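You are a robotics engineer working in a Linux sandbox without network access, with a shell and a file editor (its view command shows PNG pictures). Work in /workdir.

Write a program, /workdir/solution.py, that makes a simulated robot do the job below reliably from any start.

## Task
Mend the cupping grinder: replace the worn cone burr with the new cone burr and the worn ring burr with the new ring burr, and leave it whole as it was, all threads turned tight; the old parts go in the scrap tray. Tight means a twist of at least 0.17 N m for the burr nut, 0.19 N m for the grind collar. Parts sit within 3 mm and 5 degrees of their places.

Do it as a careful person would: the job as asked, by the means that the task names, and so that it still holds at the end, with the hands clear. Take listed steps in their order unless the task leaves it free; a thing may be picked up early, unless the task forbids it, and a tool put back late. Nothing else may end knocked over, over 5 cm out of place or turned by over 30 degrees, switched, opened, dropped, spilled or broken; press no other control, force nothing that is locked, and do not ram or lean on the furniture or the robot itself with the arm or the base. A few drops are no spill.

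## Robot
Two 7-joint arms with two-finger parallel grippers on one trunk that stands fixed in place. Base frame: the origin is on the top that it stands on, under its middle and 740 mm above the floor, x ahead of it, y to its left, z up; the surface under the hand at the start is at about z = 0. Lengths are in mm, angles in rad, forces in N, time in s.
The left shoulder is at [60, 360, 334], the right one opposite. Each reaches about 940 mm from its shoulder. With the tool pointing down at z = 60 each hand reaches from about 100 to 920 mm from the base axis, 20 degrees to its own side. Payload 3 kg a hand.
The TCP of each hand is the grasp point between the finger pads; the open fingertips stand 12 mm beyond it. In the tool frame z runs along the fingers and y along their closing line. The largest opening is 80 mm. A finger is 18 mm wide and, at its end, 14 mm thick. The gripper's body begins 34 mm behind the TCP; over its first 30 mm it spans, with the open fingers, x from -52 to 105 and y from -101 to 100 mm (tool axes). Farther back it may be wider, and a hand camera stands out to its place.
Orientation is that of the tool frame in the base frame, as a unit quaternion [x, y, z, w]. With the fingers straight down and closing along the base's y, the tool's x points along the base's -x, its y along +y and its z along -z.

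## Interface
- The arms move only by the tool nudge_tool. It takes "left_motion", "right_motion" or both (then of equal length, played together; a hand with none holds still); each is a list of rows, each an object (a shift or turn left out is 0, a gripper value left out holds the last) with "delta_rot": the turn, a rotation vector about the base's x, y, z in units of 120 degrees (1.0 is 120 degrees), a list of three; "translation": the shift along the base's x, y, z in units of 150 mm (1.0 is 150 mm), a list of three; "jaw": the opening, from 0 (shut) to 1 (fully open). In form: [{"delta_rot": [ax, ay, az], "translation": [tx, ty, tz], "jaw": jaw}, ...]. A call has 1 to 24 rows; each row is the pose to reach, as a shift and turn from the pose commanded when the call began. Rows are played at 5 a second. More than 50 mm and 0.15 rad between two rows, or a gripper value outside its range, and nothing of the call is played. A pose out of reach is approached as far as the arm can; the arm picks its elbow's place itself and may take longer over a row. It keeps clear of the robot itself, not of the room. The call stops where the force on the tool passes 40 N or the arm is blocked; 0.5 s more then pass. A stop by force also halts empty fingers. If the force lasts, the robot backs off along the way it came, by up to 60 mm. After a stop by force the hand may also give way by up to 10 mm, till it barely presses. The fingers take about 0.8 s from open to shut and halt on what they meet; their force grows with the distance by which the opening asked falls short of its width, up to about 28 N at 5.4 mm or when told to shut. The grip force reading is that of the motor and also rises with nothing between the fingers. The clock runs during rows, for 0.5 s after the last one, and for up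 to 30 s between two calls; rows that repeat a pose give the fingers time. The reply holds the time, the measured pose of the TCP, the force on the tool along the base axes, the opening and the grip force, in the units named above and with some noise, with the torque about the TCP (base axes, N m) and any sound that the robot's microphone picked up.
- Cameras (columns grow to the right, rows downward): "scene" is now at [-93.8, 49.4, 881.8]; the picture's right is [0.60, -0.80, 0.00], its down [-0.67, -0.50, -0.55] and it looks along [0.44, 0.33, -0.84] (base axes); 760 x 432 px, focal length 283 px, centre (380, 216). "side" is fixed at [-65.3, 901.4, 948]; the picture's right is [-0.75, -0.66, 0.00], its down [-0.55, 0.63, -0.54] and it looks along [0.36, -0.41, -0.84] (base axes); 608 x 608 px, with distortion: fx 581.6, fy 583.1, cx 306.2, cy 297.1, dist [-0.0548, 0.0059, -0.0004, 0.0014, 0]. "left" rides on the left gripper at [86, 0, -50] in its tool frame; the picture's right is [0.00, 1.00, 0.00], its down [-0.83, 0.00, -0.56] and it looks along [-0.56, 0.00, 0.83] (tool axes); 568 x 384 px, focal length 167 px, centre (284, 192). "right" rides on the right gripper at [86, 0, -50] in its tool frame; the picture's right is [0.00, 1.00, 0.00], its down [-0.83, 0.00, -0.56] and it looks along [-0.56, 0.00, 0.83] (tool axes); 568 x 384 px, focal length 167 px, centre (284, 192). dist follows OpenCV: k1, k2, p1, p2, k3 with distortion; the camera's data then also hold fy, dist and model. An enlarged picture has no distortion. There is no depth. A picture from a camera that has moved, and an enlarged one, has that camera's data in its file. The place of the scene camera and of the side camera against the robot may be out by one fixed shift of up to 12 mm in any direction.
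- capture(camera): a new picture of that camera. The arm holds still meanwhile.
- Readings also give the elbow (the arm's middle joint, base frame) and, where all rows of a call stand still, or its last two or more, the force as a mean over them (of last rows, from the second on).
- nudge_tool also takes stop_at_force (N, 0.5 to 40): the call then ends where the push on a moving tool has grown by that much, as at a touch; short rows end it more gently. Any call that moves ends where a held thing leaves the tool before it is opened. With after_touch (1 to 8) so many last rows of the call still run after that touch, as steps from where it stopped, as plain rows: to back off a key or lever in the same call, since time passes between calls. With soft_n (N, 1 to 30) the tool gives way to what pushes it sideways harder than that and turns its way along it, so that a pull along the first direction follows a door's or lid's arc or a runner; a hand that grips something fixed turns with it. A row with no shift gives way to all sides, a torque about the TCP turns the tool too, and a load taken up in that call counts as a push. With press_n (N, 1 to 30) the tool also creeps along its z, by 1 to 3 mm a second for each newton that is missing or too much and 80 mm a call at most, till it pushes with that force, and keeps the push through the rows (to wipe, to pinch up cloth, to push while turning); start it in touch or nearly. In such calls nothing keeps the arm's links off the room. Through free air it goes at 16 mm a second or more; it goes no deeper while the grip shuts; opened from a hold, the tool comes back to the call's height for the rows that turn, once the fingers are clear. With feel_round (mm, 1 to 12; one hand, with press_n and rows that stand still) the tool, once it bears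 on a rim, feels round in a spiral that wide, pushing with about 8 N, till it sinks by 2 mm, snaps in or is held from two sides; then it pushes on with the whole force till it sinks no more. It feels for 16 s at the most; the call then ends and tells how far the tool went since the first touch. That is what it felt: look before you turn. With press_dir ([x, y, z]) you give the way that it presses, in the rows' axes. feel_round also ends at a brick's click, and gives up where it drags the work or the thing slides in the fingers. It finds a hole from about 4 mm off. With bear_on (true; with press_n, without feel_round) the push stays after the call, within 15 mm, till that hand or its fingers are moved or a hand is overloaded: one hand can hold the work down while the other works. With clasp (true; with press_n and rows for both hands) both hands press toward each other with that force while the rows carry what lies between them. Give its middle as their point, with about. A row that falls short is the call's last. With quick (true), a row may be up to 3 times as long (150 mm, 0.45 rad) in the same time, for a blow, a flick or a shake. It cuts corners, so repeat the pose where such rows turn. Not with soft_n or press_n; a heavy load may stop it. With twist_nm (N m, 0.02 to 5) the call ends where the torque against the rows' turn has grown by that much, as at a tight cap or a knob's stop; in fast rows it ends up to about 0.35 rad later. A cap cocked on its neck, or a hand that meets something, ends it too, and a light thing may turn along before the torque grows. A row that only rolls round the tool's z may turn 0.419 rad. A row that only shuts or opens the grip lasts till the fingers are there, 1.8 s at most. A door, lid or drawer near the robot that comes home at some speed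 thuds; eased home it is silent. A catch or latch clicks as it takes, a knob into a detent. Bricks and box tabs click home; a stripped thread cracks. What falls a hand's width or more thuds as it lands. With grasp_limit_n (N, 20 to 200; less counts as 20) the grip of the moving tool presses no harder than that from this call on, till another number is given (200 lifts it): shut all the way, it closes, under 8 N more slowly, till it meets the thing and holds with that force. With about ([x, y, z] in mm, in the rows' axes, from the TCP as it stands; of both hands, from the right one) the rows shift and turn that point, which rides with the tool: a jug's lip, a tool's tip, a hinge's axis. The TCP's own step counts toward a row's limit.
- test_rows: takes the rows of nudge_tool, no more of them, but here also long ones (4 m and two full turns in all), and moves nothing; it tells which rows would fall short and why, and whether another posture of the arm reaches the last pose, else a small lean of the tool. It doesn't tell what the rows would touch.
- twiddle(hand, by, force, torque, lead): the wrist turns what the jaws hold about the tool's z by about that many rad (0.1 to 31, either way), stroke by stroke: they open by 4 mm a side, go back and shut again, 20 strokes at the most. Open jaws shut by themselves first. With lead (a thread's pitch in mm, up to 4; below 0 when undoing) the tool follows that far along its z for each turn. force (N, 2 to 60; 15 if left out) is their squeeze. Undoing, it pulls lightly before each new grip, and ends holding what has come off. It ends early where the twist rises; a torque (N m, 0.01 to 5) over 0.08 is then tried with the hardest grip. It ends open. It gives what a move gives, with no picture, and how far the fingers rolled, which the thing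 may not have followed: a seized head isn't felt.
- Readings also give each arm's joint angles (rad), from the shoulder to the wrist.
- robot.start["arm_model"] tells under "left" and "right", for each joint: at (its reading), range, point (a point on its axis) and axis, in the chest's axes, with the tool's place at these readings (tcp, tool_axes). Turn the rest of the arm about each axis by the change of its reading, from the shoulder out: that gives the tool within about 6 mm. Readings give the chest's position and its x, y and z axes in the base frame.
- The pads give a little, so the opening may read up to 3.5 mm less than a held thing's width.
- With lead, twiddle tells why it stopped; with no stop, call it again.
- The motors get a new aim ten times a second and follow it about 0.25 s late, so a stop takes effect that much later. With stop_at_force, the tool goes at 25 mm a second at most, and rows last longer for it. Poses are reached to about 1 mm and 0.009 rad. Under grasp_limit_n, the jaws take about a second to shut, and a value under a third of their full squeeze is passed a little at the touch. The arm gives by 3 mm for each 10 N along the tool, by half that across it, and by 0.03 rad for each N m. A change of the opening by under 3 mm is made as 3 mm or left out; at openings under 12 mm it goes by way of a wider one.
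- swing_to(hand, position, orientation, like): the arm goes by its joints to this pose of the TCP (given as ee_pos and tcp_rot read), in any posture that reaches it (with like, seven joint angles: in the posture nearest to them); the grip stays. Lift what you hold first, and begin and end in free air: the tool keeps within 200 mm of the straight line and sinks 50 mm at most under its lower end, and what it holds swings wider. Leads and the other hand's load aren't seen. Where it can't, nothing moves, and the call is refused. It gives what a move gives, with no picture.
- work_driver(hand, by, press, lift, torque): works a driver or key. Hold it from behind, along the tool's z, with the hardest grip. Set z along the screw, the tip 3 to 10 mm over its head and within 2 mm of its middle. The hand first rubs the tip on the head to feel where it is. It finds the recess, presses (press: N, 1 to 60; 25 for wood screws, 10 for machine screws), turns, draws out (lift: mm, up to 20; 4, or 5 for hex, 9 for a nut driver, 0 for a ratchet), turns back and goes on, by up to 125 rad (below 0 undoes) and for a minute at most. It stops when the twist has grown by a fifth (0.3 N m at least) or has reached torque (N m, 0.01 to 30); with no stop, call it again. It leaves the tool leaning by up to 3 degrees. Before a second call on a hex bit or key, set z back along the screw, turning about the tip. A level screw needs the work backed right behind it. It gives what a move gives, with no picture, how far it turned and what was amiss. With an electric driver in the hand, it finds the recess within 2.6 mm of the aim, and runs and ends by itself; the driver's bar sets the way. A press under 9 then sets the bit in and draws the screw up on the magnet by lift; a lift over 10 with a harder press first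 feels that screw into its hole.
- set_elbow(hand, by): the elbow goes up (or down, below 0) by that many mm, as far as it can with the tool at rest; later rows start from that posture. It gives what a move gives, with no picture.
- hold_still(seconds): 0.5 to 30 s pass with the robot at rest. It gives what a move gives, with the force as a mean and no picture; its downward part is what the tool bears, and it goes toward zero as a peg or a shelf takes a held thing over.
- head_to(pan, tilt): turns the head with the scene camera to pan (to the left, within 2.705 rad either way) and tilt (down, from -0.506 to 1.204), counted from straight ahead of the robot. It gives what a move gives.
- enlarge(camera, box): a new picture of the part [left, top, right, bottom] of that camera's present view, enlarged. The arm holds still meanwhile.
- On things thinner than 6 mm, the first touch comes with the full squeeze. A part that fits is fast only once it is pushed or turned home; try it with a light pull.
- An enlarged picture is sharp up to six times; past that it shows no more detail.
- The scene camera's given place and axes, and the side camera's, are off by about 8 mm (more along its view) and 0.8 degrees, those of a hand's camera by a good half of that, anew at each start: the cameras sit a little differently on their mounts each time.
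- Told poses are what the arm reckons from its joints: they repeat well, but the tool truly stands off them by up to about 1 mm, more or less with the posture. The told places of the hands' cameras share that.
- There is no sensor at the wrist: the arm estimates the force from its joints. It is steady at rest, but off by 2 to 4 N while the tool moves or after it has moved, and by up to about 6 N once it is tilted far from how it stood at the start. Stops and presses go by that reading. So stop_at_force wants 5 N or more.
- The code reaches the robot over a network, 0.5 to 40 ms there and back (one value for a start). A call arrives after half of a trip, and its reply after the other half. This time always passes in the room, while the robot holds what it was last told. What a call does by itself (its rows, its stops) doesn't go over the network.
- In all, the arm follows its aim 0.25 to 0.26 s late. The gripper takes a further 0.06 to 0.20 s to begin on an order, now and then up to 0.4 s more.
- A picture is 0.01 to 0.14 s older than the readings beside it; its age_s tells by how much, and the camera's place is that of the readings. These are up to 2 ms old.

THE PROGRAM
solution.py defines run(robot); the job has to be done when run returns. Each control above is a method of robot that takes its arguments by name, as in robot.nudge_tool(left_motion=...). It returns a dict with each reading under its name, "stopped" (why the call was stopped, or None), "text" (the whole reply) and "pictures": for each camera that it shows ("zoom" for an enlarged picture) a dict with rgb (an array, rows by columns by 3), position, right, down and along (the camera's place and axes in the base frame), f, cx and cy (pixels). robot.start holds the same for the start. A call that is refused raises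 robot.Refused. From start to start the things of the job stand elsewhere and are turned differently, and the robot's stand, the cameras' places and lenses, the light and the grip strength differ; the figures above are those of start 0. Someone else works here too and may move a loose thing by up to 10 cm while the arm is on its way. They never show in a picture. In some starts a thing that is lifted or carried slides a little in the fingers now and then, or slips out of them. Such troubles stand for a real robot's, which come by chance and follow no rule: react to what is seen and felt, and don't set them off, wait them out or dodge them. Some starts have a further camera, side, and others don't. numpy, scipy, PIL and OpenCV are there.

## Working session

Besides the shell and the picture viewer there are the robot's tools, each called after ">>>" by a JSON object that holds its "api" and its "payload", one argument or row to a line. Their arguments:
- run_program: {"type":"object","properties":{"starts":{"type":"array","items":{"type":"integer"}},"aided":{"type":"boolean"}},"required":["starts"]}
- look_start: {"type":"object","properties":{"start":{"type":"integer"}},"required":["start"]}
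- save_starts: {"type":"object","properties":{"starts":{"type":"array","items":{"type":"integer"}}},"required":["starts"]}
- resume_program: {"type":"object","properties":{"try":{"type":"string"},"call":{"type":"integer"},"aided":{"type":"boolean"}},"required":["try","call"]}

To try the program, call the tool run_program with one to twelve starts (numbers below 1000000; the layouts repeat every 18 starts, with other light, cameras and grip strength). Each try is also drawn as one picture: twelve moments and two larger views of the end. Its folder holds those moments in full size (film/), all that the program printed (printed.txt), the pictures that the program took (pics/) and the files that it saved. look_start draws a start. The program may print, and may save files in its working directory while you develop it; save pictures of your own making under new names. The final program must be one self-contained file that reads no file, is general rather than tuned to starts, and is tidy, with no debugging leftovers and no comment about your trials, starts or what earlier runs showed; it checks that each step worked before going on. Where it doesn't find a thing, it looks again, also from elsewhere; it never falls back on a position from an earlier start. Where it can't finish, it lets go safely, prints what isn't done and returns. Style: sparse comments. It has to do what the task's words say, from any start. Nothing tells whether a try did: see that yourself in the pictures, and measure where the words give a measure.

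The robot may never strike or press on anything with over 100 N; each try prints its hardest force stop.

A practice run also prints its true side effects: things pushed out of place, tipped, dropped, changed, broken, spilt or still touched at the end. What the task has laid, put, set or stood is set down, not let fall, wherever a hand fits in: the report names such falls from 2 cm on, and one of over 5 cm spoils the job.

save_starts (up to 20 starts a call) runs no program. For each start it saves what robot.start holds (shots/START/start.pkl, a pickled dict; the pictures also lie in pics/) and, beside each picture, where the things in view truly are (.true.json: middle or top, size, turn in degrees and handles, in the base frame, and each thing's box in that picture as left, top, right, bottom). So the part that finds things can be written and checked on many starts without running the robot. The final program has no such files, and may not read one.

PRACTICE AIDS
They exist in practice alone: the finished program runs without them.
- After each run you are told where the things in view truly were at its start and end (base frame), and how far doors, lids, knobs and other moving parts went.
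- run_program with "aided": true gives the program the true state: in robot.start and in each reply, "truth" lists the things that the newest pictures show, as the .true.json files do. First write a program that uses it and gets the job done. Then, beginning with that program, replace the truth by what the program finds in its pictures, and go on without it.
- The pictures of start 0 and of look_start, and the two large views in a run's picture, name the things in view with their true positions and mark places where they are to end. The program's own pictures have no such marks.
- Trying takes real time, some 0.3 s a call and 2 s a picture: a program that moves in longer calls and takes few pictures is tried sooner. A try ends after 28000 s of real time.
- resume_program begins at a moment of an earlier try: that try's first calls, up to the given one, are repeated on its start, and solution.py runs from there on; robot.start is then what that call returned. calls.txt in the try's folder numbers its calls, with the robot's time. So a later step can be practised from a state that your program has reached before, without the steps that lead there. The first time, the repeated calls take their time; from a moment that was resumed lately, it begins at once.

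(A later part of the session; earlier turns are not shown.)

```bash
cd /workdir; cat src/f_room.py; cat src/g_job.py
```

```text
# ---------------------------------------------------------------- the room

TABLE = solid((0, 0, -50), (2000, 2000, 50))
SIDE_WALL = solid((0, -1060, 1000), (2000, 200, 1000))
MAST = [solid((15, 0, 50), (85, 60, 50)), solid((-50, 0, 435), (0, 0, 440), spin(heading(np.pi / 2), -0.115), disc=35),
        solid((-90, 0, 890), ball=120)]


class Room:
    """The robot with its latest readings, and what is known of the things round it."""

    def __init__(self, robot):
        self.robot, self.readings = robot, dict(robot.start)
        self.arms = [Arm(self, name) for name in ("left", "right")]
        self.active = None
        self.rng = np.random.default_rng(0)
        self.axis = self.leaflet = self.tray = self.slots = None
        self.poses = {}     # of the parts that stand somewhere
        self.clutter = None

    def call(self, control, **arguments):
        try:
            reply = getattr(self.robot, control)(**arguments)
        except self.robot.Refused as refusal:
            raise OutOfReach(f"{control} was refused: {refusal}") from refusal
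        self.readings.update(reply)
        return reply

    def enlarge(self, name, camera, point, radius):
        half = np.clip(radius * camera.scale(point) / camera.size[1], 1 / 12, 0.5) * camera.size
        middle = np.clip(camera.project(point) + 0.5, half, camera.size - half)
        box = np.clip([middle - half, middle + half], 0, camera.size)
        return self.call("enlarge", camera=name, box=box.ravel().tolist())["pictures"]["zoom"]

    def use(self, arm):
        """Let arm work, with the other one out of its way."""
        if self.active not in (None, arm):
            self.active.park()
        self.active = arm

    def on_grinder(self, pose):
        return pose.foot[2] > 100 and norm((pose.foot - self.axis)[:2]) < 30

    def things(self, at_grinder=False, apart=None):
        """Solids for all that stands on the table, but for what the hand is to work at."""
        if self.axis is None:
            return [solid((660, 0, 150), (450, 1000, 150))]
        solids = [solid(self.axis, (0, 0, 102), disc=37, ball=14), solid(self.axis, (72, 58, 10)),
                  solid(self.axis + [-65, 0, 65], (25, 16, 35))]
        if not at_grinder:
            solids.append(column(self.axis, 25, 163))
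        for part, pose in self.poses.items():
            if part is not apart and not (at_grinder and self.on_grinder(pose)):
                solids.append(solid(pose.foot + pose.axis * part.height / 2, (0, 0, part.height / 2), pose.frame, part.radius))
        if self.tray:
            middle, along = self.tray
            frame = Pose(middle, UP, along).frame
            for wall in np.array([(1, 0), (-1, 0), (0, 1), (0, -1)]):
                solids.append(solid(middle + frame @ [*(wall * (TRAY_SIZE / 2 - 2)), TRAY_RIM / 2],
                                    [*np.where(wall, 2, TRAY_SIZE / 2), TRAY_RIM / 2], frame))
        front, back = self.leaflet or (self.axis + [85, 0, 0], heading(0.0))
        frame = Pose(front, UP, back).frame @ spin(heading(np.pi / 2), LEAFLET_LEAN)
        solids.append(solid(front + frame @ [90, 0, LEAFLET_HEIGHT / 2],
                            (90, LEAFLET_WIDTH / (2 if self.leaflet else 1), LEAFLET_HEIGHT / 2), frame))
        return solids + [solid((front[0] + 400, 0, 1000), (200, 2000, 1000))]

    def obstacles(self, arm, at_grinder=False, apart=None):
        """Solids for all that the arm may hit; the other arm counts as parked if it is the one at work."""
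        other = next(each for each in self.arms if each is not arm)
        links = other.links(other.parked if other is self.active else other.joints, 24)
        return [TABLE, SIDE_WALL, *MAST, *other.stand, *links, *self.things(at_grinder, apart)]

    def furniture(self):
        return [*MAST, *self.arms[0].stand, *self.arms[1].stand, *self.things()]

    def cells(self, centre, radius, step):
        """Free points of the table round centre, nearest first."""
        ticks = np.arange(-(radius // step), radius // step + 1) * step
        cells = at_height(centre, 0) + np.stack(np.meshgrid(ticks, ticks, [0.0]), -1).reshape(-1, 3)
        cells = cells[np.argsort(norm(cells - centre))]
        free = distances(cells + 12 * UP, self.furniture()) > 2
        return cells[free & (norm((cells - centre)[:, :2]) < radius) & (cells[:, 0] > -40) & (cells[:, 0] < self.axis[0] + 190)]

    def in_sight(self, camera, cells, solids):
        """Which cells the camera sees from not too far aside, with nothing in between."""
        good = camera.shows(cells, 15) & (angle_between(unit(camera.eye - cells), UP) < 0.8)
        rays = cells[good, None] + np.linspace(0.08, 1, 20)[:, None] * (camera.eye - cells[good])[:, None]
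        good[good] = distances(rays, solids).min(1, initial=np.inf) > 6
        return good

    def oversee(self, cells):
        """Take a hand to where its camera sees the first of the cells and many others."""
        options, solids = [], self.furniture()
        for yaw in np.arange(8) * TURN / 8 + self.rng.uniform(0, TURN):
            for ahead in (-70, 40, 160):
                position, rot = at_height(cells[0] - ahead * heading(yaw), 360), tool_down(yaw)
                seen = self.in_sight(self.active.lens.moved(rot, position), cells[:150], solids)
                if seen[0]:
                    options.append((position, rot, -4 * seen.mean()))
        for arm in sorted(self.arms, key=lambda each: each is not self.active):
            if arm.postures(options, self.obstacles(arm), arm.opening, 0):
                self.use(arm)
                arm.travel(options)
                return

    def sweep(self, centre, radius):
        """Views that together show the table round centre, each with the spot it aims at."""
        def seen_now():
            return self.in_sight(self.active.camera, cells, self.furniture() + self.active.links(self.active.joints)[:LINKS])

        cells = self.cells(centre, radius, 30)
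        while len(cells):
            seen = seen_now() if self.active.position[2] > 300 else np.zeros(len(cells), bool)
            if not seen[0] and seen.sum() < 12:
                with suppress(OutOfReach):
                    self.oversee(cells)
                seen = seen_now()
                hidden = ~seen & (norm(cells - cells[0]) < 50)
                cells, seen = cells[~hidden], seen[~hidden]
            if seen.any():
                near = seen & (norm(cells - cells[seen][0]) < 230)
                spot = cells[near].mean(0)
                view = self.active.look(spot, 170)
                yield view, spot
                done = seen & view.shows(cells, 35)
                done[np.flatnonzero(seen)[norm(cells[seen] - spot).argmin()]] = True
                cells = cells[~done]

    def note_clutter(self, view):
        """Keep the points of the table that the view, taken with the arms parked, does not show to be bare."""
        cells = self.cells(self.axis, 520, 10)
        solids = self.things() + [each for arm in self.arms for each in arm.stand + arm.links(arm.parked)]
        self.clutter = KDTree(cells[~self.in_sight(view, cells, solids) | is_rough(view, cells)])

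    def free_spot(self, part, arms, shun):
        """A bare place for the part that the arms reach well."""
        spots = self.cells(self.axis, 400, 20)
        solids = self.furniture() + [column(place, 30, 30) for place in shun]
        if self.tray:
            solids.append(column(self.tray[0], 45, 20))
        gap = np.min([distances(spots + z * UP, solids) for z in (8, 60)] + [self.clutter.query(spots)[0] + 15], 0) - part.radius
        cost = (np.maximum(95 - gap, 0) / 30) ** 2 + np.maximum(35 - gap, 0) + norm(spots - self.axis) / 150
        for arm in self.arms:
            away = norm(spots - arm.base)
            cost += (np.maximum(abs(away - 520) - 170 if arm in arms else 270 - away, 0) / 20) ** 2
        return spots[np.argmin(cost + np.maximum(140 - spots[:, 0], 0))]
# ---------------------------------------------------------------- the job

HOVER = 50.0
YAWS = np.arange(24) * TURN / 24


class Job:
    def __init__(self, robot):
        self.room = Room(robot)
        self.shunned = []

    # ---- finding things

    def find_grinder(self):
        room = self.room
        for arm in room.arms:
            arm.park()
        first = room.readings["head pan, tilt"]
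        for pan, tilt in (first, (0.0, 1.0), (0.7, 1.0), (-0.7, 1.0)):
            room.call("head_to", pan=pan, tilt=tilt)
            wide = View(room.call("capture", camera="scene")["pictures"]["scene"])
            middle = wide.eye + wide.axes[:, 2] * (LID.seat - wide.eye[2]) / wide.axes[2, 2]
            for aside in (0, 300, -300):
                spot = middle + aside * wide.axes[:, 0] + 60 * unit(at_height(wide.axes[:, 2], 0))
                view = View(room.enlarge("scene", wide, spot, 240))
                pose = find_upright(view, LID, at_height(spot, LID.seat), 300, calibrated=False)
                if pose:
                    return at_height(pose.foot, 0), wide
        raise Trouble("the grinder was not found")

    def set_axis(self, axis, parts):
        self.room.axis = at_height(axis, 0)
        for part in parts:
            self.room.poses[part] = Pose(at_height(axis, part.seat))

    def calibrate(self, arm, part):
        """Learn how the hand's camera sits, from views of one part from all sides."""
        pose, views = self.room.poses[part], []
        for rise, yaw in ((50, 0), (50, 2.1), (130, 2.1), (130, -2.1), (50, -2.1), (130, 0)):
            above = pose.foot + (part.grip + rise) * UP
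            try:
                arm.travel([(above, tool_down(yaw + turn, lean), abs(turn) + 9 * abs(lean))
                            for turn in (0, 0.4, -0.4) for lean in (0, 0.35, -0.35)])
            except OutOfReach:
                continue
            view = arm.look(pose.foot + part.face * UP, part.radius + (25 if views else 50))
            seen = find_upright(view, part, pose.foot, 20 if views else 45, False, False)
            if seen:
                views.append((view, seen))
                pose = Pose(at_height(seen.foot, pose.foot[2]), lug=pose.lug)
        if len(views) < 3:
            raise Trouble(f"the {part.name} does not show well enough")
        arm.mount, self.room.poses[part], _ = solve_mount(views, part, pose)
        arm.lens.remount(arm.mount)

    def search(self, parts, centre, tray=False):
        """Look over the table, from ever new places, till the parts and the tray are found."""
        room, missing = self.room, list(parts)
        for part in parts:
            room.poses.pop(part, None)
        for radius in (470, 470, 700):
            for view, spot in room.sweep(centre, radius):
                for part in list(missing):
                    pose = find_upright(view, part, spot, 280, calibrated=room.active.mount is not None)
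                    if pose:
                        room.poses[part] = Pose(at_height(pose.foot, 0))
                        missing.remove(part)
                if tray:
                    room.tray = find_tray(view, spot, 330)
                    tray = room.tray is None
                if not missing and not tray:
                    return
        raise Trouble("not found: " + ", ".join([part.name for part in missing] + ["scrap tray"] * tray))

    def survey(self):
        room = self.room
        rough_axis, overview = self.find_grinder()
        self.set_axis(rough_axis, TAKE_OFF)
        lid = room.poses[LID]
        costs = {arm: self.effort(arm, LID, lid, self.grasps(LID, lid)) for arm in room.arms}
        for arm in sorted(room.arms, key=costs.get, reverse=True):
            if costs[arm] < 4 or arm is min(costs, key=costs.get):
                room.use(arm)
                self.calibrate(arm, LID)
                self.set_axis(room.poses[LID].foot, TAKE_OFF)
                arm.axis = room.axis
        room.leaflet = find_leaflet(room.active.look(room.axis, np.inf), room.axis)
        room.note_clutter(overview.moved(np.eye(3), room.axis - rough_axis))
        self.search([NEW_CONE, NEW_RING], room.axis, tray=True)

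    # ---- taking

    def grasps(self, part, pose):
        """Ways to take the upright part, as (position, frame, cost)."""
        leans = (0,) if self.room.on_grinder(pose) or part.wall else (0, 0.3, -0.3, 0.5, -0.5, 0.65, -0.65)
        options = []
        for yaw in YAWS:
            for lean in leans:
                rot = tool_down(yaw, lean)
                cost = 4 * (lean != 0) + 4 * abs(lean) + part.lugs * 12 * max(abs(pose.lug @ rot[:, 1]) - 0.55, 0)
                options.append((pose.foot + (part.grip + 4 * abs(lean)) * UP - part.wall * rot[:, 1], rot, cost))
        return options

    def effort(self, arm, part, pose, options):
        """How awkward the best of the options is for the arm; infinite if it has none."""
        ranked = arm.postures(options, self.room.obstacles(arm, self.room.on_grinder(pose), part), part.width + 8, HOVER)
        return ranked[0][0] if ranked else np.inf

    def serves(self, arm, part, goal):
        """The arm's effort to put the part at goal."""
        if self.room.on_grinder(goal) and arm.axis is None:
            return np.inf
        place = goal.foot + part.grip * UP
        return self.effort(arm, part, goal, [(place - part.wall * rot[:, 1], rot, 0) for rot in map(tool_down, YAWS)])

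    def arm_for(self, part, goal):
        def cost(arm):
            onward = min(self.serves(arm, part, goal), 12) if goal else 0
            return self.effort(arm, part, pose, self.grasps(part, pose)) + onward + (arm is not self.room.active)

        pose = self.room.poses[part]
        return min(self.room.arms, key=cost)

    def inspect(self, arm, part, pose, half=20):
        """The part's pose as the hand's camera sees it near pose, or None."""
        view = arm.look(pose.foot + (part.face - 6) * UP, part.radius + half)
        seen = find_upright(view, part, pose.foot, half, False)
        if seen and part.lugs:
            seen = Pose(seen.foot, lug=self.room.slots) if self.room.on_grinder(seen) else find_lugs(view, part, seen)[0]
        return seen

    def sight(self, part, goal):
        """Bring an open hand over the part and see where it is now. Gives arm, position and frame."""
        room = self.room
        for _ in range(6):
            arm = self.arm_for(part, goal)
            room.use(arm)
            if arm.mount is None:
                self.calibrate(arm, part)
            pose = room.poses[part]
            position, rot, _ = arm.travel(self.grasps(part, pose), HOVER, part.gape, room.on_grinder(pose), part)
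            if part is WORN_RING and room.slots is None:
                room.slots = find_slots(arm.look(at_height(room.axis, 125), 55), room.axis)
                if room.slots is None:
                    raise Trouble("the marks of the slots do not show")
            seen = self.inspect(arm, part, pose)
            if seen is None:
                self.search([part], pose.foot)
                continue
            room.poses[part] = seen
            if norm(seen.foot - pose.foot) < 5 and (not part.lugs or abs(seen.lug @ pose.lug) > 0.97):
                return arm, position + seen.foot - pose.foot, rot
        raise Trouble(f"the {part.name} cannot be seen well")

    def take(self, part, goal):
        """Grip the part, undo it if it is screwed on, and lift it clear. Gives the arm."""
        room = self.room
        for _ in range(4):
            arm, position, rot = self.sight(part, goal)
            pose = room.poses[part]
            screwed = part.pitch and room.on_grinder(pose)
            arm.grip(part.gape)
            if screwed:
                arm.roll(-arm.roll_left(-1))
                rot = tool_down(yaw_of(arm.rot))
            with suppress(OutOfReach):
                arm.reach(position + 22 * UP, rot, 1.0)
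                if not arm.sink(position[2], 4) or arm.position[2] < position[2] + 2:
                    arm.reach(position, rot)
                    arm.grip(0)
                    if part.fits(arm.opening):
                        break
                    arm.grip(part.gape)
            arm.failed.append((position, rot))
            arm.move((position[2] + HOVER - arm.position[2]) * UP)
        else:
            raise Trouble(f"the {part.name} cannot be gripped")
        held = pose.moved(arm.rot.T, -arm.rot.T @ arm.position)
        held.foot[1] = part.wall
        if screwed:
            self.unscrew(arm, part)
        arm.part, arm.held = part, held
        del room.poses[part]
        clear = part.entry + 25 if room.on_grinder(pose) else pose.foot[2] + HOVER
        arm.move((clear - arm.carried.foot[2]) * UP, step=12)
        self.check_hold(arm)
        return arm

    def unscrew(self, arm, part):
        """Turn the gripped part, stroke by stroke, till it follows a light pull."""
        place = arm.position
        while place[2] < part.entry + part.grip + 5:
            angle = arm.roll_left(1)
            arm.roll(angle, part.pitch)
            place[2] += part.pitch * angle / TURN
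            before = arm.position[2]
            arm.move(4 * UP, step=2, settle=2)
            if arm.position[2] > before + 2.8:
                return
            arm.move(-4 * UP)
            self.regrip(arm, part, place, -1)
        raise Trouble(f"the {part.name} does not come off")

    def regrip(self, arm, part, place, way):
        """Let go, wind the wrist that way, and grip again at place."""
        arm.grip(part.gape)
        arm.roll(way * arm.roll_left(way))
        arm.reach(place, tool_down(yaw_of(arm.rot)))
        arm.grip(0)
        if not part.fits(arm.opening):
            raise Trouble(f"the {part.name} is not between the fingers")

    def check_hold(self, arm):
        """See that the part is still held, and how it sits in the fingers."""
        part, pose = arm.part, arm.carried
        if not part.fits(arm.opening):
            raise Dropped(part.name + " slipped")
        view = arm.look(pose.foot + part.height / 2 * pose.axis, np.hypot(part.radius, part.height / 2) + 8)
        seen, _ = find_held(view, part, pose)
        arm.held = seen.moved(arm.rot.T, -arm.rot.T @ arm.position)

    # ---- putting

    def aim(self, arm, goal, rot):
        """The tool's pose, near rot, that has the held part upright at goal."""
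        rot = swivel(rot @ arm.held.axis, UP) @ rot
        if arm.part.lugs and self.room.on_grinder(goal):
            rot = spin(UP, wrap(angle_about(UP, rot @ arm.held.lug, goal.lug), np.pi)) @ rot
        return goal.foot - rot @ arm.held.foot, rot

    def bring(self, arm, goal, rise):
        """Carry the held part to rise over goal and see how it sits then."""
        options = [(*self.aim(arm, goal, tool_down(yaw)), 0) for yaw in YAWS]
        arm.travel(options, rise, arm.part.width + 7, self.room.on_grinder(goal))
        self.check_hold(arm)

    def release(self, arm, rise):
        part, pose = arm.part, arm.carried
        arm.grip(part.width + 8 + 10 * bool(part.wall))
        arm.part, self.room.poses[part] = None, pose
        arm.move(rise * UP, step=15)

    def set_down(self, arm, spot):
        """Stand the held part on spot; tells whether there was room for it."""
        part, goal = arm.part, Pose(spot)
        self.bring(arm, goal, HOVER)
        position, rot = self.aim(arm, goal, arm.rot)
        arm.reach(position + 30 * UP, rot, 1.5)
        if not arm.sink(position[2] + 4, 4) or arm.position[2] < position[2] + 6:
            arm.sink(position[2] - 4)
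        if arm.position[2] > position[2] + 4:
            arm.move(30 * UP)
            return False
        self.release(arm, HOVER)
        pose = self.room.poses[part]
        seen = self.inspect(arm, part, Pose(at_height(pose.foot, spot[2]), lug=pose.lug))
        if seen is None:
            raise Dropped(part.name + " does not stand where it was put")
        self.room.poses[part] = seen
        return True

    def lay_aside(self, arm, takers):
        for _ in range(10):
            spot = self.room.free_spot(arm.part, takers, self.shunned)
            with suppress(OutOfReach):
                if all(self.serves(each, arm.part, Pose(spot)) < 4 for each in takers) and self.set_down(arm, spot):
                    return
            self.shunned.append(spot)
        raise Trouble(f"there is no room for the {arm.part.name}")

    def insert(self, arm):
        """Lower the held part onto the grinder till it bears."""
        part = arm.part
        goal = Pose(at_height(arm.axis, part.seat), lug=self.room.slots)
        self.bring(arm, goal, part.entry + 25 - part.seat)
        if part.pitch:
            arm.roll(arm.roll_left(1))
        for _ in range(3):
            position, rot = self.aim(arm, goal, arm.rot)
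            arm.reach(position + (part.entry + 5 - part.seat) * UP, rot, 0.4)
            arm.sink(position[2] - 3)
            if arm.position[2] < position[2] + part.leeway:
                return
            arm.move((position[2] + part.entry + 15 - part.seat - arm.position[2]) * UP)
            self.check_hold(arm)
        raise Trouble(f"the {part.name} does not go on")

    def screw_on(self, arm):
        """Turn the part down its thread till it is tight."""
        part = arm.part
        place = at_height(arm.axis, arm.position[2])
        ahead, proofs = (arm.carried.foot[2] - part.seat) / part.pitch * TURN, 0
        while ahead > -4 * TURN:
            if arm.roll_left(-1) < 1.2:
                self.regrip(arm, part, place, 1)
            before = yaw_of(arm.rot)
            if part is NUT:
                proofs += ahead < 1 and self.slips(arm)
                angle = arm.roll_left(-1)
                arm.roll(-angle, part.pitch)
            elif ahead > TURN + 0.5:
                angle = min(ahead - TURN, arm.roll_left(-1))
                arm.roll(-angle, part.pitch)
            else:
                angle = min(1.2, arm.roll_left(-1))
                if arm.roll(-angle, part.pitch, 0.06, twist_nm=0.45):
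                    angle = wrap(before - yaw_of(arm.rot))
                    proofs += 3 * self.resists(arm)
            if proofs >= 3:
                return
            ahead -= angle
            place[2] = max(place[2] - part.pitch * angle / TURN, part.seat + part.grip)
        raise Trouble(f"the {part.name} does not get tight")

    @staticmethod
    def slips(arm):
        """Whether the held part is so fast that its corners force the turning fingers apart."""
        least = arm.opening
        for _ in range(6):
            arm.roll(-0.13)
            if arm.opening > least + 0.4:
                return True
            least = min(least, arm.opening)
        return False

    @staticmethod
    def resists(arm):
        """Whether the held part bears a lasting twist, as told by what goes when the fingers open."""
        loaded = arm.twist
        arm.grip(arm.part.gape)
        twist = loaded - arm.twist
        arm.grip(0)
        return twist > 0.26

    # ---- the steps

    def fetch(self, part, goal):
        """Get the part upright into a hand that can take it to goal, setting it down on the way if need be."""
        for _ in range(4):
            arm = self.take(part, goal)
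            serves = self.serves(arm, part, goal) < np.inf
            if serves and angle_between(arm.held.axis, -UP) < 0.15:
                return arm
            self.lay_aside(arm, [arm] if serves else self.room.arms)
        raise Trouble(f"no hand gets a good hold of the {part.name}")

    def remove(self, part):
        if self.room.on_grinder(self.room.poses[part]):
            arm = self.take(part, None)
            self.lay_aside(arm, [arm])

    def scrap(self, part):
        middle, along = self.room.tray
        frame, free = Pose(middle, UP, along).frame, np.maximum(TRAY_SIZE / 2 - part.radius - 18, 0)
        if (abs((self.room.poses[part].foot - middle) @ frame) < [*TRAY_SIZE / 2, 10]).all():
            return
        spots = [middle + frame @ [*(free * way), TRAY_FLOOR] for way in product((1, -1), (0, 1, -1))]
        spots = [Pose(spot) for spot in spots if distances(spot + 10 * UP, self.room.things()) > part.radius + 6]
        goal = min(spots, key=lambda spot: min(self.serves(arm, part, spot) for arm in self.room.arms))
        if not self.set_down(self.fetch(part, goal), goal.foot):
            raise Trouble("the scrap tray is not free")

    def install(self, part):
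        seat = Pose(at_height(self.room.axis, part.seat), lug=self.room.slots)
        arm = self.fetch(part, seat)
        self.insert(arm)
        if part.pitch:
            self.screw_on(arm)
        self.release(arm, HOVER)
        self.room.poses[part] = seat
        self.inspect(arm, part, seat)

    def recover(self, part):
        """Find the part again after it has got away."""
        arm = self.room.active
        last = arm.carried.foot if arm.part else self.room.poses[part].foot
        arm.part = None
        arm.move(40 * UP, opening=80)
        self.search([part], last)

    def persist(self, step, part):
        for _ in range(5):
            try:
                return step(part)
            except Dropped:
                self.recover(part)
        raise Trouble(f"the {part.name} keeps slipping")

    def work(self):
        self.survey()
        for part in TAKE_OFF:
            self.persist(self.scrap if part.colour == "rust" else self.remove, part)
        for part in PUT_ON:
            self.persist(self.install, part)
        self.room.active.park()


def run(robot):
    Job(robot).work()
```

```bash
cd /workdir; cat dev/build.sh dev/aid.py dev/recs.py dev/fake.py dev/fk.sh dev/smoke.py dev/t_tray.py dev/sub.py; ls runs | tail -30
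```

```text
#!/bin/bash
# build.sh [extra dev files]: src + extras -> solution.py ; src -> dev/core.py
cd /workdir
python3 - "$@" <<'P'
import sys,glob
t='\n\n\n'.join(open(f).read().strip('\n') for f in sorted(glob.glob('src/*.py')))+'\n'
open('dev/core.py','w').write(t)
open('solution.py','w').write(t+''.join('\n\n'+open('dev/'+f).read() for f in sys.argv[1:]))
P
python3 -m py_compile solution.py
import pickle, time, traceback
np.set_printoptions(precision=2, suppress=True, linewidth=200)
OVERRIDE = True
import builtins
LOG = open('log.txt', 'w', buffering=1)
def print(*a): builtins.print(*a, file=LOG)
D = dict(n=0, truth=[], rec=[], known={}, t0=time.time())
PARTS = {p.name: p for p in TAKE_OFF + PUT_ON}
def f1(v): return '[' + ' '.join('%.1f' % x for x in v) + ']'
def f2(v): return '[' + ' '.join('%.2f' % x for x in v) + ']'
_call = Room.call
def call(self, control, **a):
    D['n'] += 1; D['room'] = self
    try: r = _call(self, control, **a)
    except Trouble as e:
        D['n'] -= 1
        if control == 'swing_to':
            arm = [x for x in self.arms if x.name == a['hand']][0]; q = np.linspace(arm.joints, a['like'], 11)
            c = arm.clearance(q, self.obstacles(arm), arm.load(arm.opening))
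            print(f"  #{D['n']} REFUSED {arm.name[0]} {f1(arm.position)}->{f1(a['position'])} q={f2(q[0])}->{f2(q[-1])} gap={c.min(1).astype(int).tolist()} ball={c.argmin(1).tolist()} {arm.part and arm.part.name}")
        else: print(f"  #{D['n']} REFUSED {e}")
        raise
    if 'pictures' in r and r['pictures']:
        D['truth'] = r.get('truth') or []; D['k'] = D.get('k', 0) + 1
        for t in D['truth']: D['known'][t['name']] = t
    if control in ('nudge_tool', 'swing_to'):
        h = a.get('hand') or ('left' if 'left_motion' in a else 'right'); arm = [x for x in self.arms if x.name == h][0]
        extra = [l for l in r['text'].split('\n') if l and not l.startswith(('left_', 'right_', 'chest', 'head pan', 'time', 'left joints', 'right joints', 'stopped in', 'stops so far'))]
        if control == 'swing_to': what = 'swing e=' + f1(arm.position - a['position']) + ' dq=%.2f' % abs(arm.joints - a['like']).max()
        else:
            rows = a[h + '_motion']; x = rows[-1]
            what = f"n{len(rows)} d={f1(np.array(x['translation'])*150)} rz={x['delta_rot'][2]*TURN/3:.2f}" + (f" jaw={x['jaw']*80:.0f}" if 'jaw' in x else '') + ''.join(f' {k}={v}' for k, v in a.items() if 'motion' not in k)
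        print(f"  #{D['n']} t={r['time']:.0f} {h[0]} {what} p={f1(arm.position)} yaw={yaw_of(arm.rot):.2f} tilt={angle_between(arm.rot[:,2],-UP):.3f} F={f1(arm.read('contact_force'))} Tz={arm.twist:.2f} o={arm.opening} m={arm.chain.margin(arm.joints):.2f}",
              'STOP ' + r['stopped'][:90] if r['stopped'] else '', ' | '.join(extra)[:200])
    return r
Room.call = call
_init = View.__init__
def init(self, picture, mount=None, hand=None):
    _init(self, picture, mount, hand); self.n, self.k, self.truth, self.mount = D['n'], D.get('k'), D['truth'], mount
    self.cam = D['room'].active.name if hand is not None else 'scene'
View.__init__ = init
def tr(view, name): return next((t for t in view.truth if t['name'] == name), None)
def rec(kind, view, **k): D['rec'].append(dict(kind=kind, n=view.n, pic=view.k, cam=view.cam, hand=view.hand, mount=view.mount, truth=view.truth, known=dict(D['known']), **k))
def pd(p): return (p.foot.copy(), p.axis.copy(), p.lug.copy())
def say(t): return 'not listed' if t is None else f"{t['centre']} yaw={t['yaw']} tilt={t['tilt']}"
_up = find_upright
def find_upright(view, part, foot, half, *a, **k):
    r = _up(view, part, foot, half, *a, **k); t = tr(view, part.name)
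    rec('upright', view, part=part.name, foot=foot.copy(), half=half, a=a, k=k)
    T = at_height(t['centre'], t['centre'][2] - part.height / 2) if t else None
    if r or t: print(f"  V{view.n} {part.name} half={half} got={f1(r.foot) if r else None} truth={say(t)} err={f1(r.foot - T) if r and t else ''}")
    if not OVERRIDE or D.get('cal'): 
        if r or not OVERRIDE: return r
    if t is None: return None if half > 50 else r
    if abs(T - foot)[:2].max() < half and t['tilt'] < 8 and view.shows(T + part.face * UP, 10):
        return r if r and norm((r.foot - T)[:2]) < 1.2 else Pose(at_height(T, foot[2]))
_lugs = find_lugs
def find_lugs(view, part, pose):
    r = _lugs(view, part, pose); t = tr(view, part.name); rec('lugs', view, part=part.name, pose=pd(pose))
    print(f"  V{view.n} lugs {np.degrees(np.arctan2(r[0].lug[1], r[0].lug[0])) % 180:.0f} k={r[1]:.1f} truth={t and t['yaw'] % 180}")
    return (Pose(pose.foot, pose.axis, heading(np.radians(t['yaw']))), 9) if OVERRIDE and t else r
_held = find_held
def find_held(view, part, pose):
    r = _held(view, part, pose); t = tr(view, part.name); rec('held', view, part=part.name, pose=pd(pose)); R = view.hand[1]
    mid = lambda p: p.foot + p.axis * part.height / 2
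    off = (t['centre'] - mid(pose)) if t else np.zeros(3)
    print(f"  V{view.n} held {part.name} moved={f1((mid(r[0]) - mid(pose)) @ R)} tilt={np.degrees(r[0].tilt):.1f} (was {np.degrees(pose.tilt):.1f}) s={r[1]:.2f} truth moved={f1(off @ R)} {say(t)} lug={np.degrees(np.arctan2(pose.lug[1], pose.lug[0])):.0f}")
    if OVERRIDE: return (pose.moved(np.eye(3), off) if norm(off) > 1.8 else pose), 1
    return r
_slots = find_slots
def find_slots(view, axis):
    r = _slots(view, axis); rec('slots', view, axis=axis); print(f"  V{view.n} slots", r)
    return heading(np.pi / 2) if OVERRIDE else r
_tray = find_tray
def find_tray(view, near, half):
    r = _tray(view, near, half); t = tr(view, 'scrap tray'); rec('tray', view, near=near, half=half)
    if r or t: print(f"  V{view.n} tray", r and (f1(r[0]), round(np.degrees(np.arctan2(r[1][1], r[1][0]))) % 180), t and (t['top'], t['yaw'] % 180))
    if OVERRIDE: return (at_height(t['top'], 0), heading(np.radians(t['yaw']))) if t and view.shows(np.array(t['top']), 30) else None
    return r
_leaf = find_leaflet
def find_leaflet(view, axis):
    r = _leaf(view, axis); t = D['known'].get('grinder leaflet'); rec('leaflet', view, axis=axis)
    print(f"  V{view.n} leaflet", r and (f1(r[0] + 96.5 * r[1]), round(np.degrees(np.arctan2(r[1][1], r[1][0]))) - 90), say(t))
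    return r
_mount = solve_mount
def solve_mount(views, part, pose):
    r = _mount(views, part, pose); t = D['known'].get(part.name)
    print(f"  MOUNT {f2(r[0] * [1, 1, 1, 100, 100, 100])} at={f2(r[1].foot)} truth={say(t)} err={r[2]:.2f} views={[v.n for v, _ in views]}")
    D['rec'].append(dict(kind='mount', ns=[v.n for v, _ in views], part=part.name, mount=r[0], cam=views[0][0].cam, known=dict(D['known'])))
    if OVERRIDE and norm((r[1].foot - t['centre'])[:2]) > 1.2: return r[0], Pose(at_height(t['centre'], pose.foot[2])), r[2]
    return r
def traced(name):
    f = getattr(Job, name)
    def g(self, *a, **k):
        print(f"{name} {[getattr(x, 'name', None) or (f1(x) if isinstance(x, np.ndarray) else '') for x in a]} #{D['n']} real={time.time() - D['t0']:.0f} cpu={time.process_time():.0f}")
        D['cal'] = name == 'calibrate'
        try: return f(self, *a, **k)
        finally: D['cal'] = False
    setattr(Job, name, g)
for _n in ('calibrate', 'search', 'take', 'set_down', 'insert', 'screw_on', 'unscrew', 'remove', 'scrap', 'install', 'recover'): traced(_n)
_persist = Job.persist
def persist(self, step, part):
    r = self.room; k = len(D.setdefault('states', []))
    D['states'].append(dict(n=D['n'], step=step.__name__, part=part.name, start={a: b for a, b in r.robot.start.items()} if not k else None, known=dict(D['known']),
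        arms=[(a.mount, a.axis) for a in r.arms], active=r.active.name, room=(r.axis, r.leaflet, r.tray, r.slots, r.clutter.data), poses={p.name: pd(x) for p, x in r.poses.items()}))
    return _persist(self, step, part)
Job.persist = persist
RESUME = None
def resumed(robot):
    S = pickle.load(open(f'/workdir/runs/{RESUME[0]}/states.pkl', 'rb')); k = [s['n'] for s in S].index(RESUME[1]); s = S[k]
    class First: start = S[0]['start']
    job = Job(First); r = job.room; r.robot = robot; D['room'] = r; D['n'] = s['n']; D['known'] = s['known']; r.call('hold_still', seconds=0.5)
    for a, (a.mount, a.axis) in zip(r.arms, s['arms']):
        if a.mount is not None: a.lens.remount(a.mount)
        if a.name == s['active']: r.active = a
    r.axis, r.leaflet, r.tray, r.slots, c = s['room']; r.clutter = KDTree(c); r.poses = {PARTS[n]: Pose(*x) for n, x in s['poses'].items()}
    steps = [(job.scrap if p.colour == 'rust' else job.remove, p) for p in TAKE_OFF] + [(job.install, p) for p in PUT_ON]
    for step, part in steps[k:RESUME[2]]: job.persist(step, part)
_slips = Job.slips; _resists = Job.resists
def watched(f):
    def g(arm):
        r = f(arm); arm.room.call('capture', camera=arm.name); print('  ', f.__name__, r, say(D['known'].get(arm.part.name))); return r
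    return staticmethod(g)
Job.slips = watched(_slips); Job.resists = watched(_resists)
_run = run
def run(robot):
    try: (resumed if RESUME else _run)(robot); builtins.print('FINISHED', D['n'], 'real', round(time.time() - D['t0']))
    except Exception as e:
        print('TRACE', ' > '.join(f'{x.name}:{x.lineno}' for x in traceback.extract_tb(e.__traceback__))); builtins.print('FAILED', D['n'], repr(e))
    pickle.dump(D['rec'], open('rec.pkl', 'wb')); pickle.dump(D.get('states'), open('states.pkl', 'wb'))
import sys,glob,pickle,os,json
sys.path.insert(0,'/workdir/dev')
from core import *
from v0 import load
np.set_printoptions(precision=2,suppress=True,linewidth=200)
PARTS={p.name:p for p in TAKE_OFF+PUT_ON}
def records(pat,kinds=None):
    for d in sorted(glob.glob('/workdir/runs/'+pat)):
        if not os.path.exists(d+'/rec.pkl'): continue
        files=[f for f in sorted(glob.glob(d+'/pics/*.png'),key=lambda f:int(os.path.basename(f).split('_')[0])) if not os.path.basename(f).startswith('000_')]
        R=pickle.load(open(d+'/rec.pkl','rb')); mounts=pickle.load(open(d+'/mounts.pkl','rb')) if os.path.exists(d+'/mounts.pkl') else {r['cam']:r['mount'] for r in R if r['kind']=='mount'}
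        for r in R:
            if r['kind']=='mount' or (kinds and r['kind'] not in kinds): continue
            r['run']=os.path.basename(d); r['file']=files[r['pic']-1]; r['cal']=r['mount'] is not None
            r['mount']=mounts.get(r['cam']); r['t']=next((t for t in r['truth'] if t['name']==r.get('part')),None)
            yield r
import functools
@functools.cache
def ground_of(d,cam): 
    im=load(f'{d}/000_{cam}.png')['rgb']; return np.median(im,(0,1))
def view_of(r): return View(load(r['file']),r['mount'],r['hand'],r.get('ground',ground_of(os.path.dirname(r['file']),r['cam']) if r['cam']!='scene' else None))
def true_pose(r):
    p=PARTS[r['part']]; return Pose(np.array(r['t']['centre'],float)-p.height/2*UP,lug=heading(np.radians(r['t']['yaw'])))
def draw(r,view,sets,box=None,gain=None):
    im=load(r['file'])['rgb'].astype(np.float32)
    if box is not None:
        c,rad=box; u=view.project(c); h=rad*view.scale(c); k=380/(2*h)
    else: u=view.size/2; k=1; h=None
    W,H=(380,380) if h else view.size
    M=np.float32([[k,0,W/2-k*u[0]],[0,k,H/2-k*u[1]]]); im=cv2.warpAffine(im,M,(int(W),int(H)),flags=cv2.INTER_CUBIC)
    im=np.uint8(np.clip(255*(np.clip(im,0,255)/255)**(gain or 0.7),0,255)).copy()
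    for pts,col in sets:
        for q in view.project(pts)@M[:,:2].T+M[:,2]: cv2.circle(im,(int(round(q[0]*4)),int(round(q[1]*4))),4,col,-1,cv2.LINE_AA,2)
    cv2.putText(im,f"{r['run'][-2:]} {r['n']}",(3,12),0,0.45,(255,255,0)); return im
def sheet(ims,cols,name='/workdir/pics/m.png'):
    H=max(i.shape[0] for i in ims); W=max(i.shape[1] for i in ims); rows=-(-len(ims)//cols); S=np.zeros((rows*H,cols*W,3),np.uint8)
    for k,i in enumerate(ims): S[k//cols*H:k//cols*H+i.shape[0],k%cols*W:k%cols*W+i.shape[1]]=i
    cv2.imwrite(name,S[...,::-1])
"""Kinematic stand-in for the robot: checks logic and planner only."""
import sys,json,glob,pickle,time,traceback
import core
from core import *
np.set_printoptions(precision=1,suppress=True,linewidth=170)
class Fake:
    class Refused(Exception): pass
    def __init__(s,n):
        s.start=pickle.load(open(f'/workdir/shots/{n}/start.pkl','rb')); s.r=dict(s.start); s.t=0; s.calls=0; s.swings=0
        L=[((356,400),(181,697),(368,564),(320,207)),((306,50),(297,242),(221,179),(237,-217)),((306,50),(221,166),(195,332),(295,-187)),((306,50),(124,158),(264,195),(292,-187)),((356,100),(454,126),(311,246),(342,-199)),((356,100),(280,305),(167,455),(392,-239)),((356,0),(250,151),(405,105),(219,-202)),((356,100),(353,357),(371,287),(219,-216)),((306,50),(303,245),(204,256),(191,-250)),((356,0),(235,125),(402,294),(284,-196)),((356,0),(365,124),(230,135),(330,-184)),((356,200),(313,520),(97,481),(414,-77)),((356,0),(414,215),(186,196),(284,-248)),((256,50),(304,398),(72,114),(137,-220)),((356,50),(319,269),(256,200),(356,-227)),((356,100),(238,259),(215,436),(288,-199)),((306,350),(49,661),(374,550),(249,144)),((306,150),(96,157),(251,315),(247,-153))][n%18]
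        G,c,r,t=[at_height(x,0) for x in L]; s.G=G
        T={}
        for f in glob.glob(f'/workdir/shots/{n}/pics/*.true.json'):
            for x in json.load(open(f))['things']: T[x['name']]=x
        lf=T.get('grinder leaflet') or {0:dict(centre=G+[258,35,0],yaw=-98),2:dict(centre=G+[185,-97,0],yaw=-94),4:dict(centre=G+[261,37,0],yaw=-97),12:dict(centre=G+[207,-80,0],yaw=-96)}[n%18]; b=heading(np.radians(lf['yaw']+90))
        s.leaf=(at_height(lf['centre'],0)-96.5*b,b); s.tray=(t,heading(np.radians(T['scrap tray']['yaw'])))
        s.P={p:Pose(G+p.seat*UP,lug=heading(np.pi/2)) for p in TAKE_OFF}; s.P[NEW_CONE]=Pose(c); s.P[NEW_RING]=Pose(r,lug=heading(n*0.7))
        s.ch={h:Chain(s.start['arm_model'][h],np.array(s.start['chest position'])) for h in('left','right')}
        s.q={h:np.array(s.start[h+'_joint angles']) for h in s.ch}; s.held={h:None for h in s.ch}; s.fast={NUT:1,COLLAR:1}
    def pose(s,h): _,_,p,R=s.ch[h].forward(s.q[h]); return p[0],R[0]
    def reply(s,stopped=None):
        s.calls+=1
        for h in s.ch:
            p,R=s.pose(h); s.r.update({h+'_ee_pos':p,h+'_tcp_rot':Rotation.from_matrix(R).as_quat(),h+'_joint angles':s.q[h]})
            if s.held[h]: s.P[s.held[h][0]]=s.held[h][1].moved(R,p)
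        s.r['stopped']=stopped; return dict(s.r)
    def swing_to(s,hand,position,orientation,like):
        s.t+=abs(s.q[hand]-like).max()/0.7+0.8; s.swings+=1; s.q[hand]=np.array(like); return s.reply()
    def capture(s,camera): return {'pictures':s.start['pictures']}
    def head_to(s,pan,tilt): return s.reply()
    def enlarge(s,camera,box):
        s.calls+=1; p=dict(s.start['pictures'][camera]); k=p['rgb'].shape[0]/(box[3]-box[1])
        if camera!='scene':
            c=[a for a in s.room.arms if a.name==camera][0].camera; p.update(position=c.eye,right=c.axes[:,0],down=c.axes[:,1],along=c.axes[:,2])
        p.update(f=p['f']*k,cx=(p['cx']-box[0])*k,cy=(p['cy']-box[1])*k,rgb=p['rgb']*0+100); return {'pictures':{'zoom':p}}
    def nudge_tool(s,left_motion=None,right_motion=None,stop_at_force=None,twist_nm=None):
        h='left' if left_motion else 'right'; rows=left_motion or right_motion; p0,R0=s.pose(h); s.t+=0.5; s.r[h+'_torque']=[0,0,0]
        assert len(rows)<=24; last=np.zeros(3); lastr=np.zeros(3)
        for row in rows:
            s.t+=0.2; d=np.array(row['translation'])*150; rv=np.array(row['delta_rot'])*TURN/3; assert norm(d-last)<=50 and norm(rv-lastr)<0.419
            p=p0+d; R=Rotation.from_rotvec(rv).as_matrix()@R0; stop=None
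            if 'jaw' in row:
                s.t+=0.3; s.r[h+'_opening']=row['jaw']*80; s.held[h]=None
                if row['jaw']==0:
                    for part,P in sorted(s.P.items(),key=lambda x:x[0].width):
                        l=P.moved(R.T,-R.T@p)
                        if norm(P.foot+part.grip*UP-part.wall*R[:,1]-p)<5: s.held[h]=(part,l); s.r[h+'_opening']=part.width
            if s.held[h]:
                part,l=s.held[h]; P=l.moved(R,p); on=norm((P.foot-s.G)[:2])<5; entry=part.seat+(7 if part.pitch else 0); floor=entry if on else 4 if norm(P.foot-s.tray[0])<60 else 0
                if part.pitch and on and s.P[part].foot[2]<entry+0.01 and (abs(rv[2])>1e-6 or s.P[part].foot[2]<entry-0.01):
                    z=s.P[part].foot[2]+(rv-lastr)[2]*part.pitch/TURN
                    if z<part.seat-0.05: z=part.seat; stop=twist_nm and 'twist'; s.r[h+'_torque']=[0,0,0.5]
                    p[2]+=z-P.foot[2]
                elif P.foot[2]<floor: p[2]+=floor-P.foot[2]; stop=stop_at_force and 'force'
            q=s.q[h].copy(); w=s.ch[h].forward(q)[1][6,0]; q[6]+=(rv-lastr)@w
            for _ in range(4):
                pts,ax,t,Rt=s.ch[h].forward(q); J=np.vstack([np.cross(ax[:,0],t-pts[:,0]).T/200,ax[:,0].T])
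                q=np.clip(q+np.linalg.pinv(J)@np.r_[(p-t[0])/200,turn_of(R@Rt[0].T)],s.ch[h].low,s.ch[h].high)
            s.q[h]=q; last,lastr=d,rv; s.reply(); s.calls-=1
            if stop: break
        return s.reply(stop)
def go(n,verbose):
    F=Fake(n)
    def up(view,part,foot,half,*a,**k):
        P=F.P[part]
        if abs(P.foot-foot)[:2].max()<half and view.shows(P.foot+part.face*UP,5): return Pose(at_height(P.foot,foot[2]))
    core.find_upright=up; core.find_lugs=lambda v,part,p:(Pose(p.foot,lug=F.P[part].lug),9)
    core.find_held=lambda v,part,p:(p,1); core.find_slots=lambda v,a:heading(np.pi/2); core.find_leaflet=lambda v,a:F.leaf
    core.find_tray=lambda v,near,half:F.tray if view_has(v,F.tray[0]) else None
    view_has=lambda v,p:v.shows(p+62*heading(np.arange(6))).all()
    core.is_rough=lambda v,c:(c[:,1]<F.G[1]-440)
    Job.slips=staticmethod(lambda arm:True); Job.resists=staticmethod(lambda arm:True)
    core.solve_mount=lambda views,part,pose:(np.zeros(6),pose,0)
    J=Job(F); F.room=J.room; t0=time.process_time(); log=[]
    def wrapm(name):
        f=getattr(J,name)
        def g(*a,**k):
            r=f(*a,**k); arm=J.room.active
            if name=='survey': log.append(f'survey t={F.t:.0f} ')
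            if name=='take': log.append(f'{a[0].name.split()[1]}:{r.name[0]}'+'L'*int(angle_between(r.held.axis,-UP)>.1)+'F'*int(abs(r.joints[4])>1.6))
            if name=='set_down': log.append(str(a[1][:2].astype(int)))
            if verbose: print(name,[getattr(x,'name',x) for x in a],f't={F.t:.0f}',arm.joints)
            return r
        setattr(J,name,g)
    for m in ('survey','take','set_down','insert','screw_on'): wrapm(m)
    try: J.work(); res='OK'
    except Exception as e:
        res=repr(e)
        if verbose or not isinstance(e,Trouble): traceback.print_exc()
    print(n,res,f't={F.t:.0f} calls={F.calls} swings={F.swings} cpu={time.process_time()-t0:.0f}',' '.join(log),flush=True)
if __name__=='__main__':
    for n in sys.argv[1:]: go(int(n),len(sys.argv)==2)
#!/bin/bash
cd /workdir/dev; export OMP_NUM_THREADS=1; python3 fake.py 0 1 2 3 4 5 6 7 8 > /tmp/a.txt 2>&1 & python3 fake.py 9 10 11 12 13 14 15 16 17 > /tmp/b.txt 2>&1; wait; cat /tmp/a.txt /tmp/b.txt | tr -s ' '
"""Runs solution.py (with its aid) for a few calls on the fake robot, to catch slips of the pen."""
import sys,os,runpy; sys.path.insert(0,'/workdir/dev'); import fake; from fake import *
os.makedirs('/tmp/smoke',exist_ok=True); os.chdir('/tmp/smoke')
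n=int(sys.argv[1]); F=Fake(n); r0=F.reply
def truth(): return [dict(name=p.name,centre=(P.foot+P.axis*p.height/2).round().tolist(),yaw=float(np.degrees(np.arctan2(P.lug[1],P.lug[0])).round()),tilt=0) for p,P in F.P.items()]+[dict(name='scrap tray',top=(F.tray[0]+4*UP).tolist(),centre=F.tray[0].tolist(),tilt=0,yaw=float(np.degrees(np.arctan2(F.tray[1][1],F.tray[1][0]))))]
def reply(stopped=None): return {**r0(stopped),'text':'','time':F.t}
F.reply=reply; e0=F.enlarge; c0=F.capture
F.enlarge=lambda camera,box:{**e0(camera,box),'truth':truth()}; F.capture=lambda camera:{**c0(camera),'truth':truth()}
src=open('/workdir/solution.py').read().replace('import pickle, time, traceback','import pickle, time, traceback\nsolve_mount=lambda v,p,q:(np.zeros(6),q,0)\nis_rough=lambda v,c:c[:,1]<-400\nJob.slips=Job.resists=staticmethod(lambda a:True)').replace("if not OVERRIDE or D.get('cal'):","if not OVERRIDE:")
G={}; import types; m=types.ModuleType('sol'); sys.modules['sol']=m; exec(compile(src,'solution.py','exec'),m.__dict__)
i0=m.Room.__init__
def init(s,r): i0(s,r); F.room=s
m.Room.__init__=init; m.run(F); print(open('log.txt').read()[-300:])
from recs import *
for r in records('020*',['upright']):
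    if r['half']!=280 or r['part'] not in('new cone burr','grind collar'): continue
    v=view_of(r); t=r['known'].get('scrap tray'); T=np.array(t['top'],float); f=find_tray(v,r['foot'],330)
    if f: print(r['run'][-2:],r['n'],(f.foot-T)[:2],'%.1f'%np.degrees(wrap(np.arctan2(f.lug[1],f.lug[0])-np.radians(t['yaw']),np.pi)),(T-v.eye).round())
    elif v.shows(T+70*heading(np.arange(6))).all(): print(r['run'][-2:],r['n'],'missed',(T-v.eye).round())
def sub(p,*pairs):
    p='/workdir/'+p; s=open(p).read()
    for a,b in pairs:
        assert s.count(a)==1,(a,s.count(a)); s=s.replace(a,b)
    open(p,'w').write(s)
def between(p,a,b,new):
    p='/workdir/'+p; s=open(p).read(); assert s.count(a)==1,(a,s.count(a)); i=s.index(a); j=s.index(b,i+1) if b else len(s)
    open(p,'w').write(s[:i]+new+s[j:])
018_start36
018_start38
018_start40
018_start41
018_start42
018_start44
018_start47
018_start49
018_start50
018_start51
018_start52
018_start53
019_start36
020_start36
020_start38
020_start40
020_start41
020_start42
020_start44
020_start47
020_start49
020_start50
020_start51
020_start52
020_start53
021_start36
022_start47
023_start36
024_start36
025_start42
```

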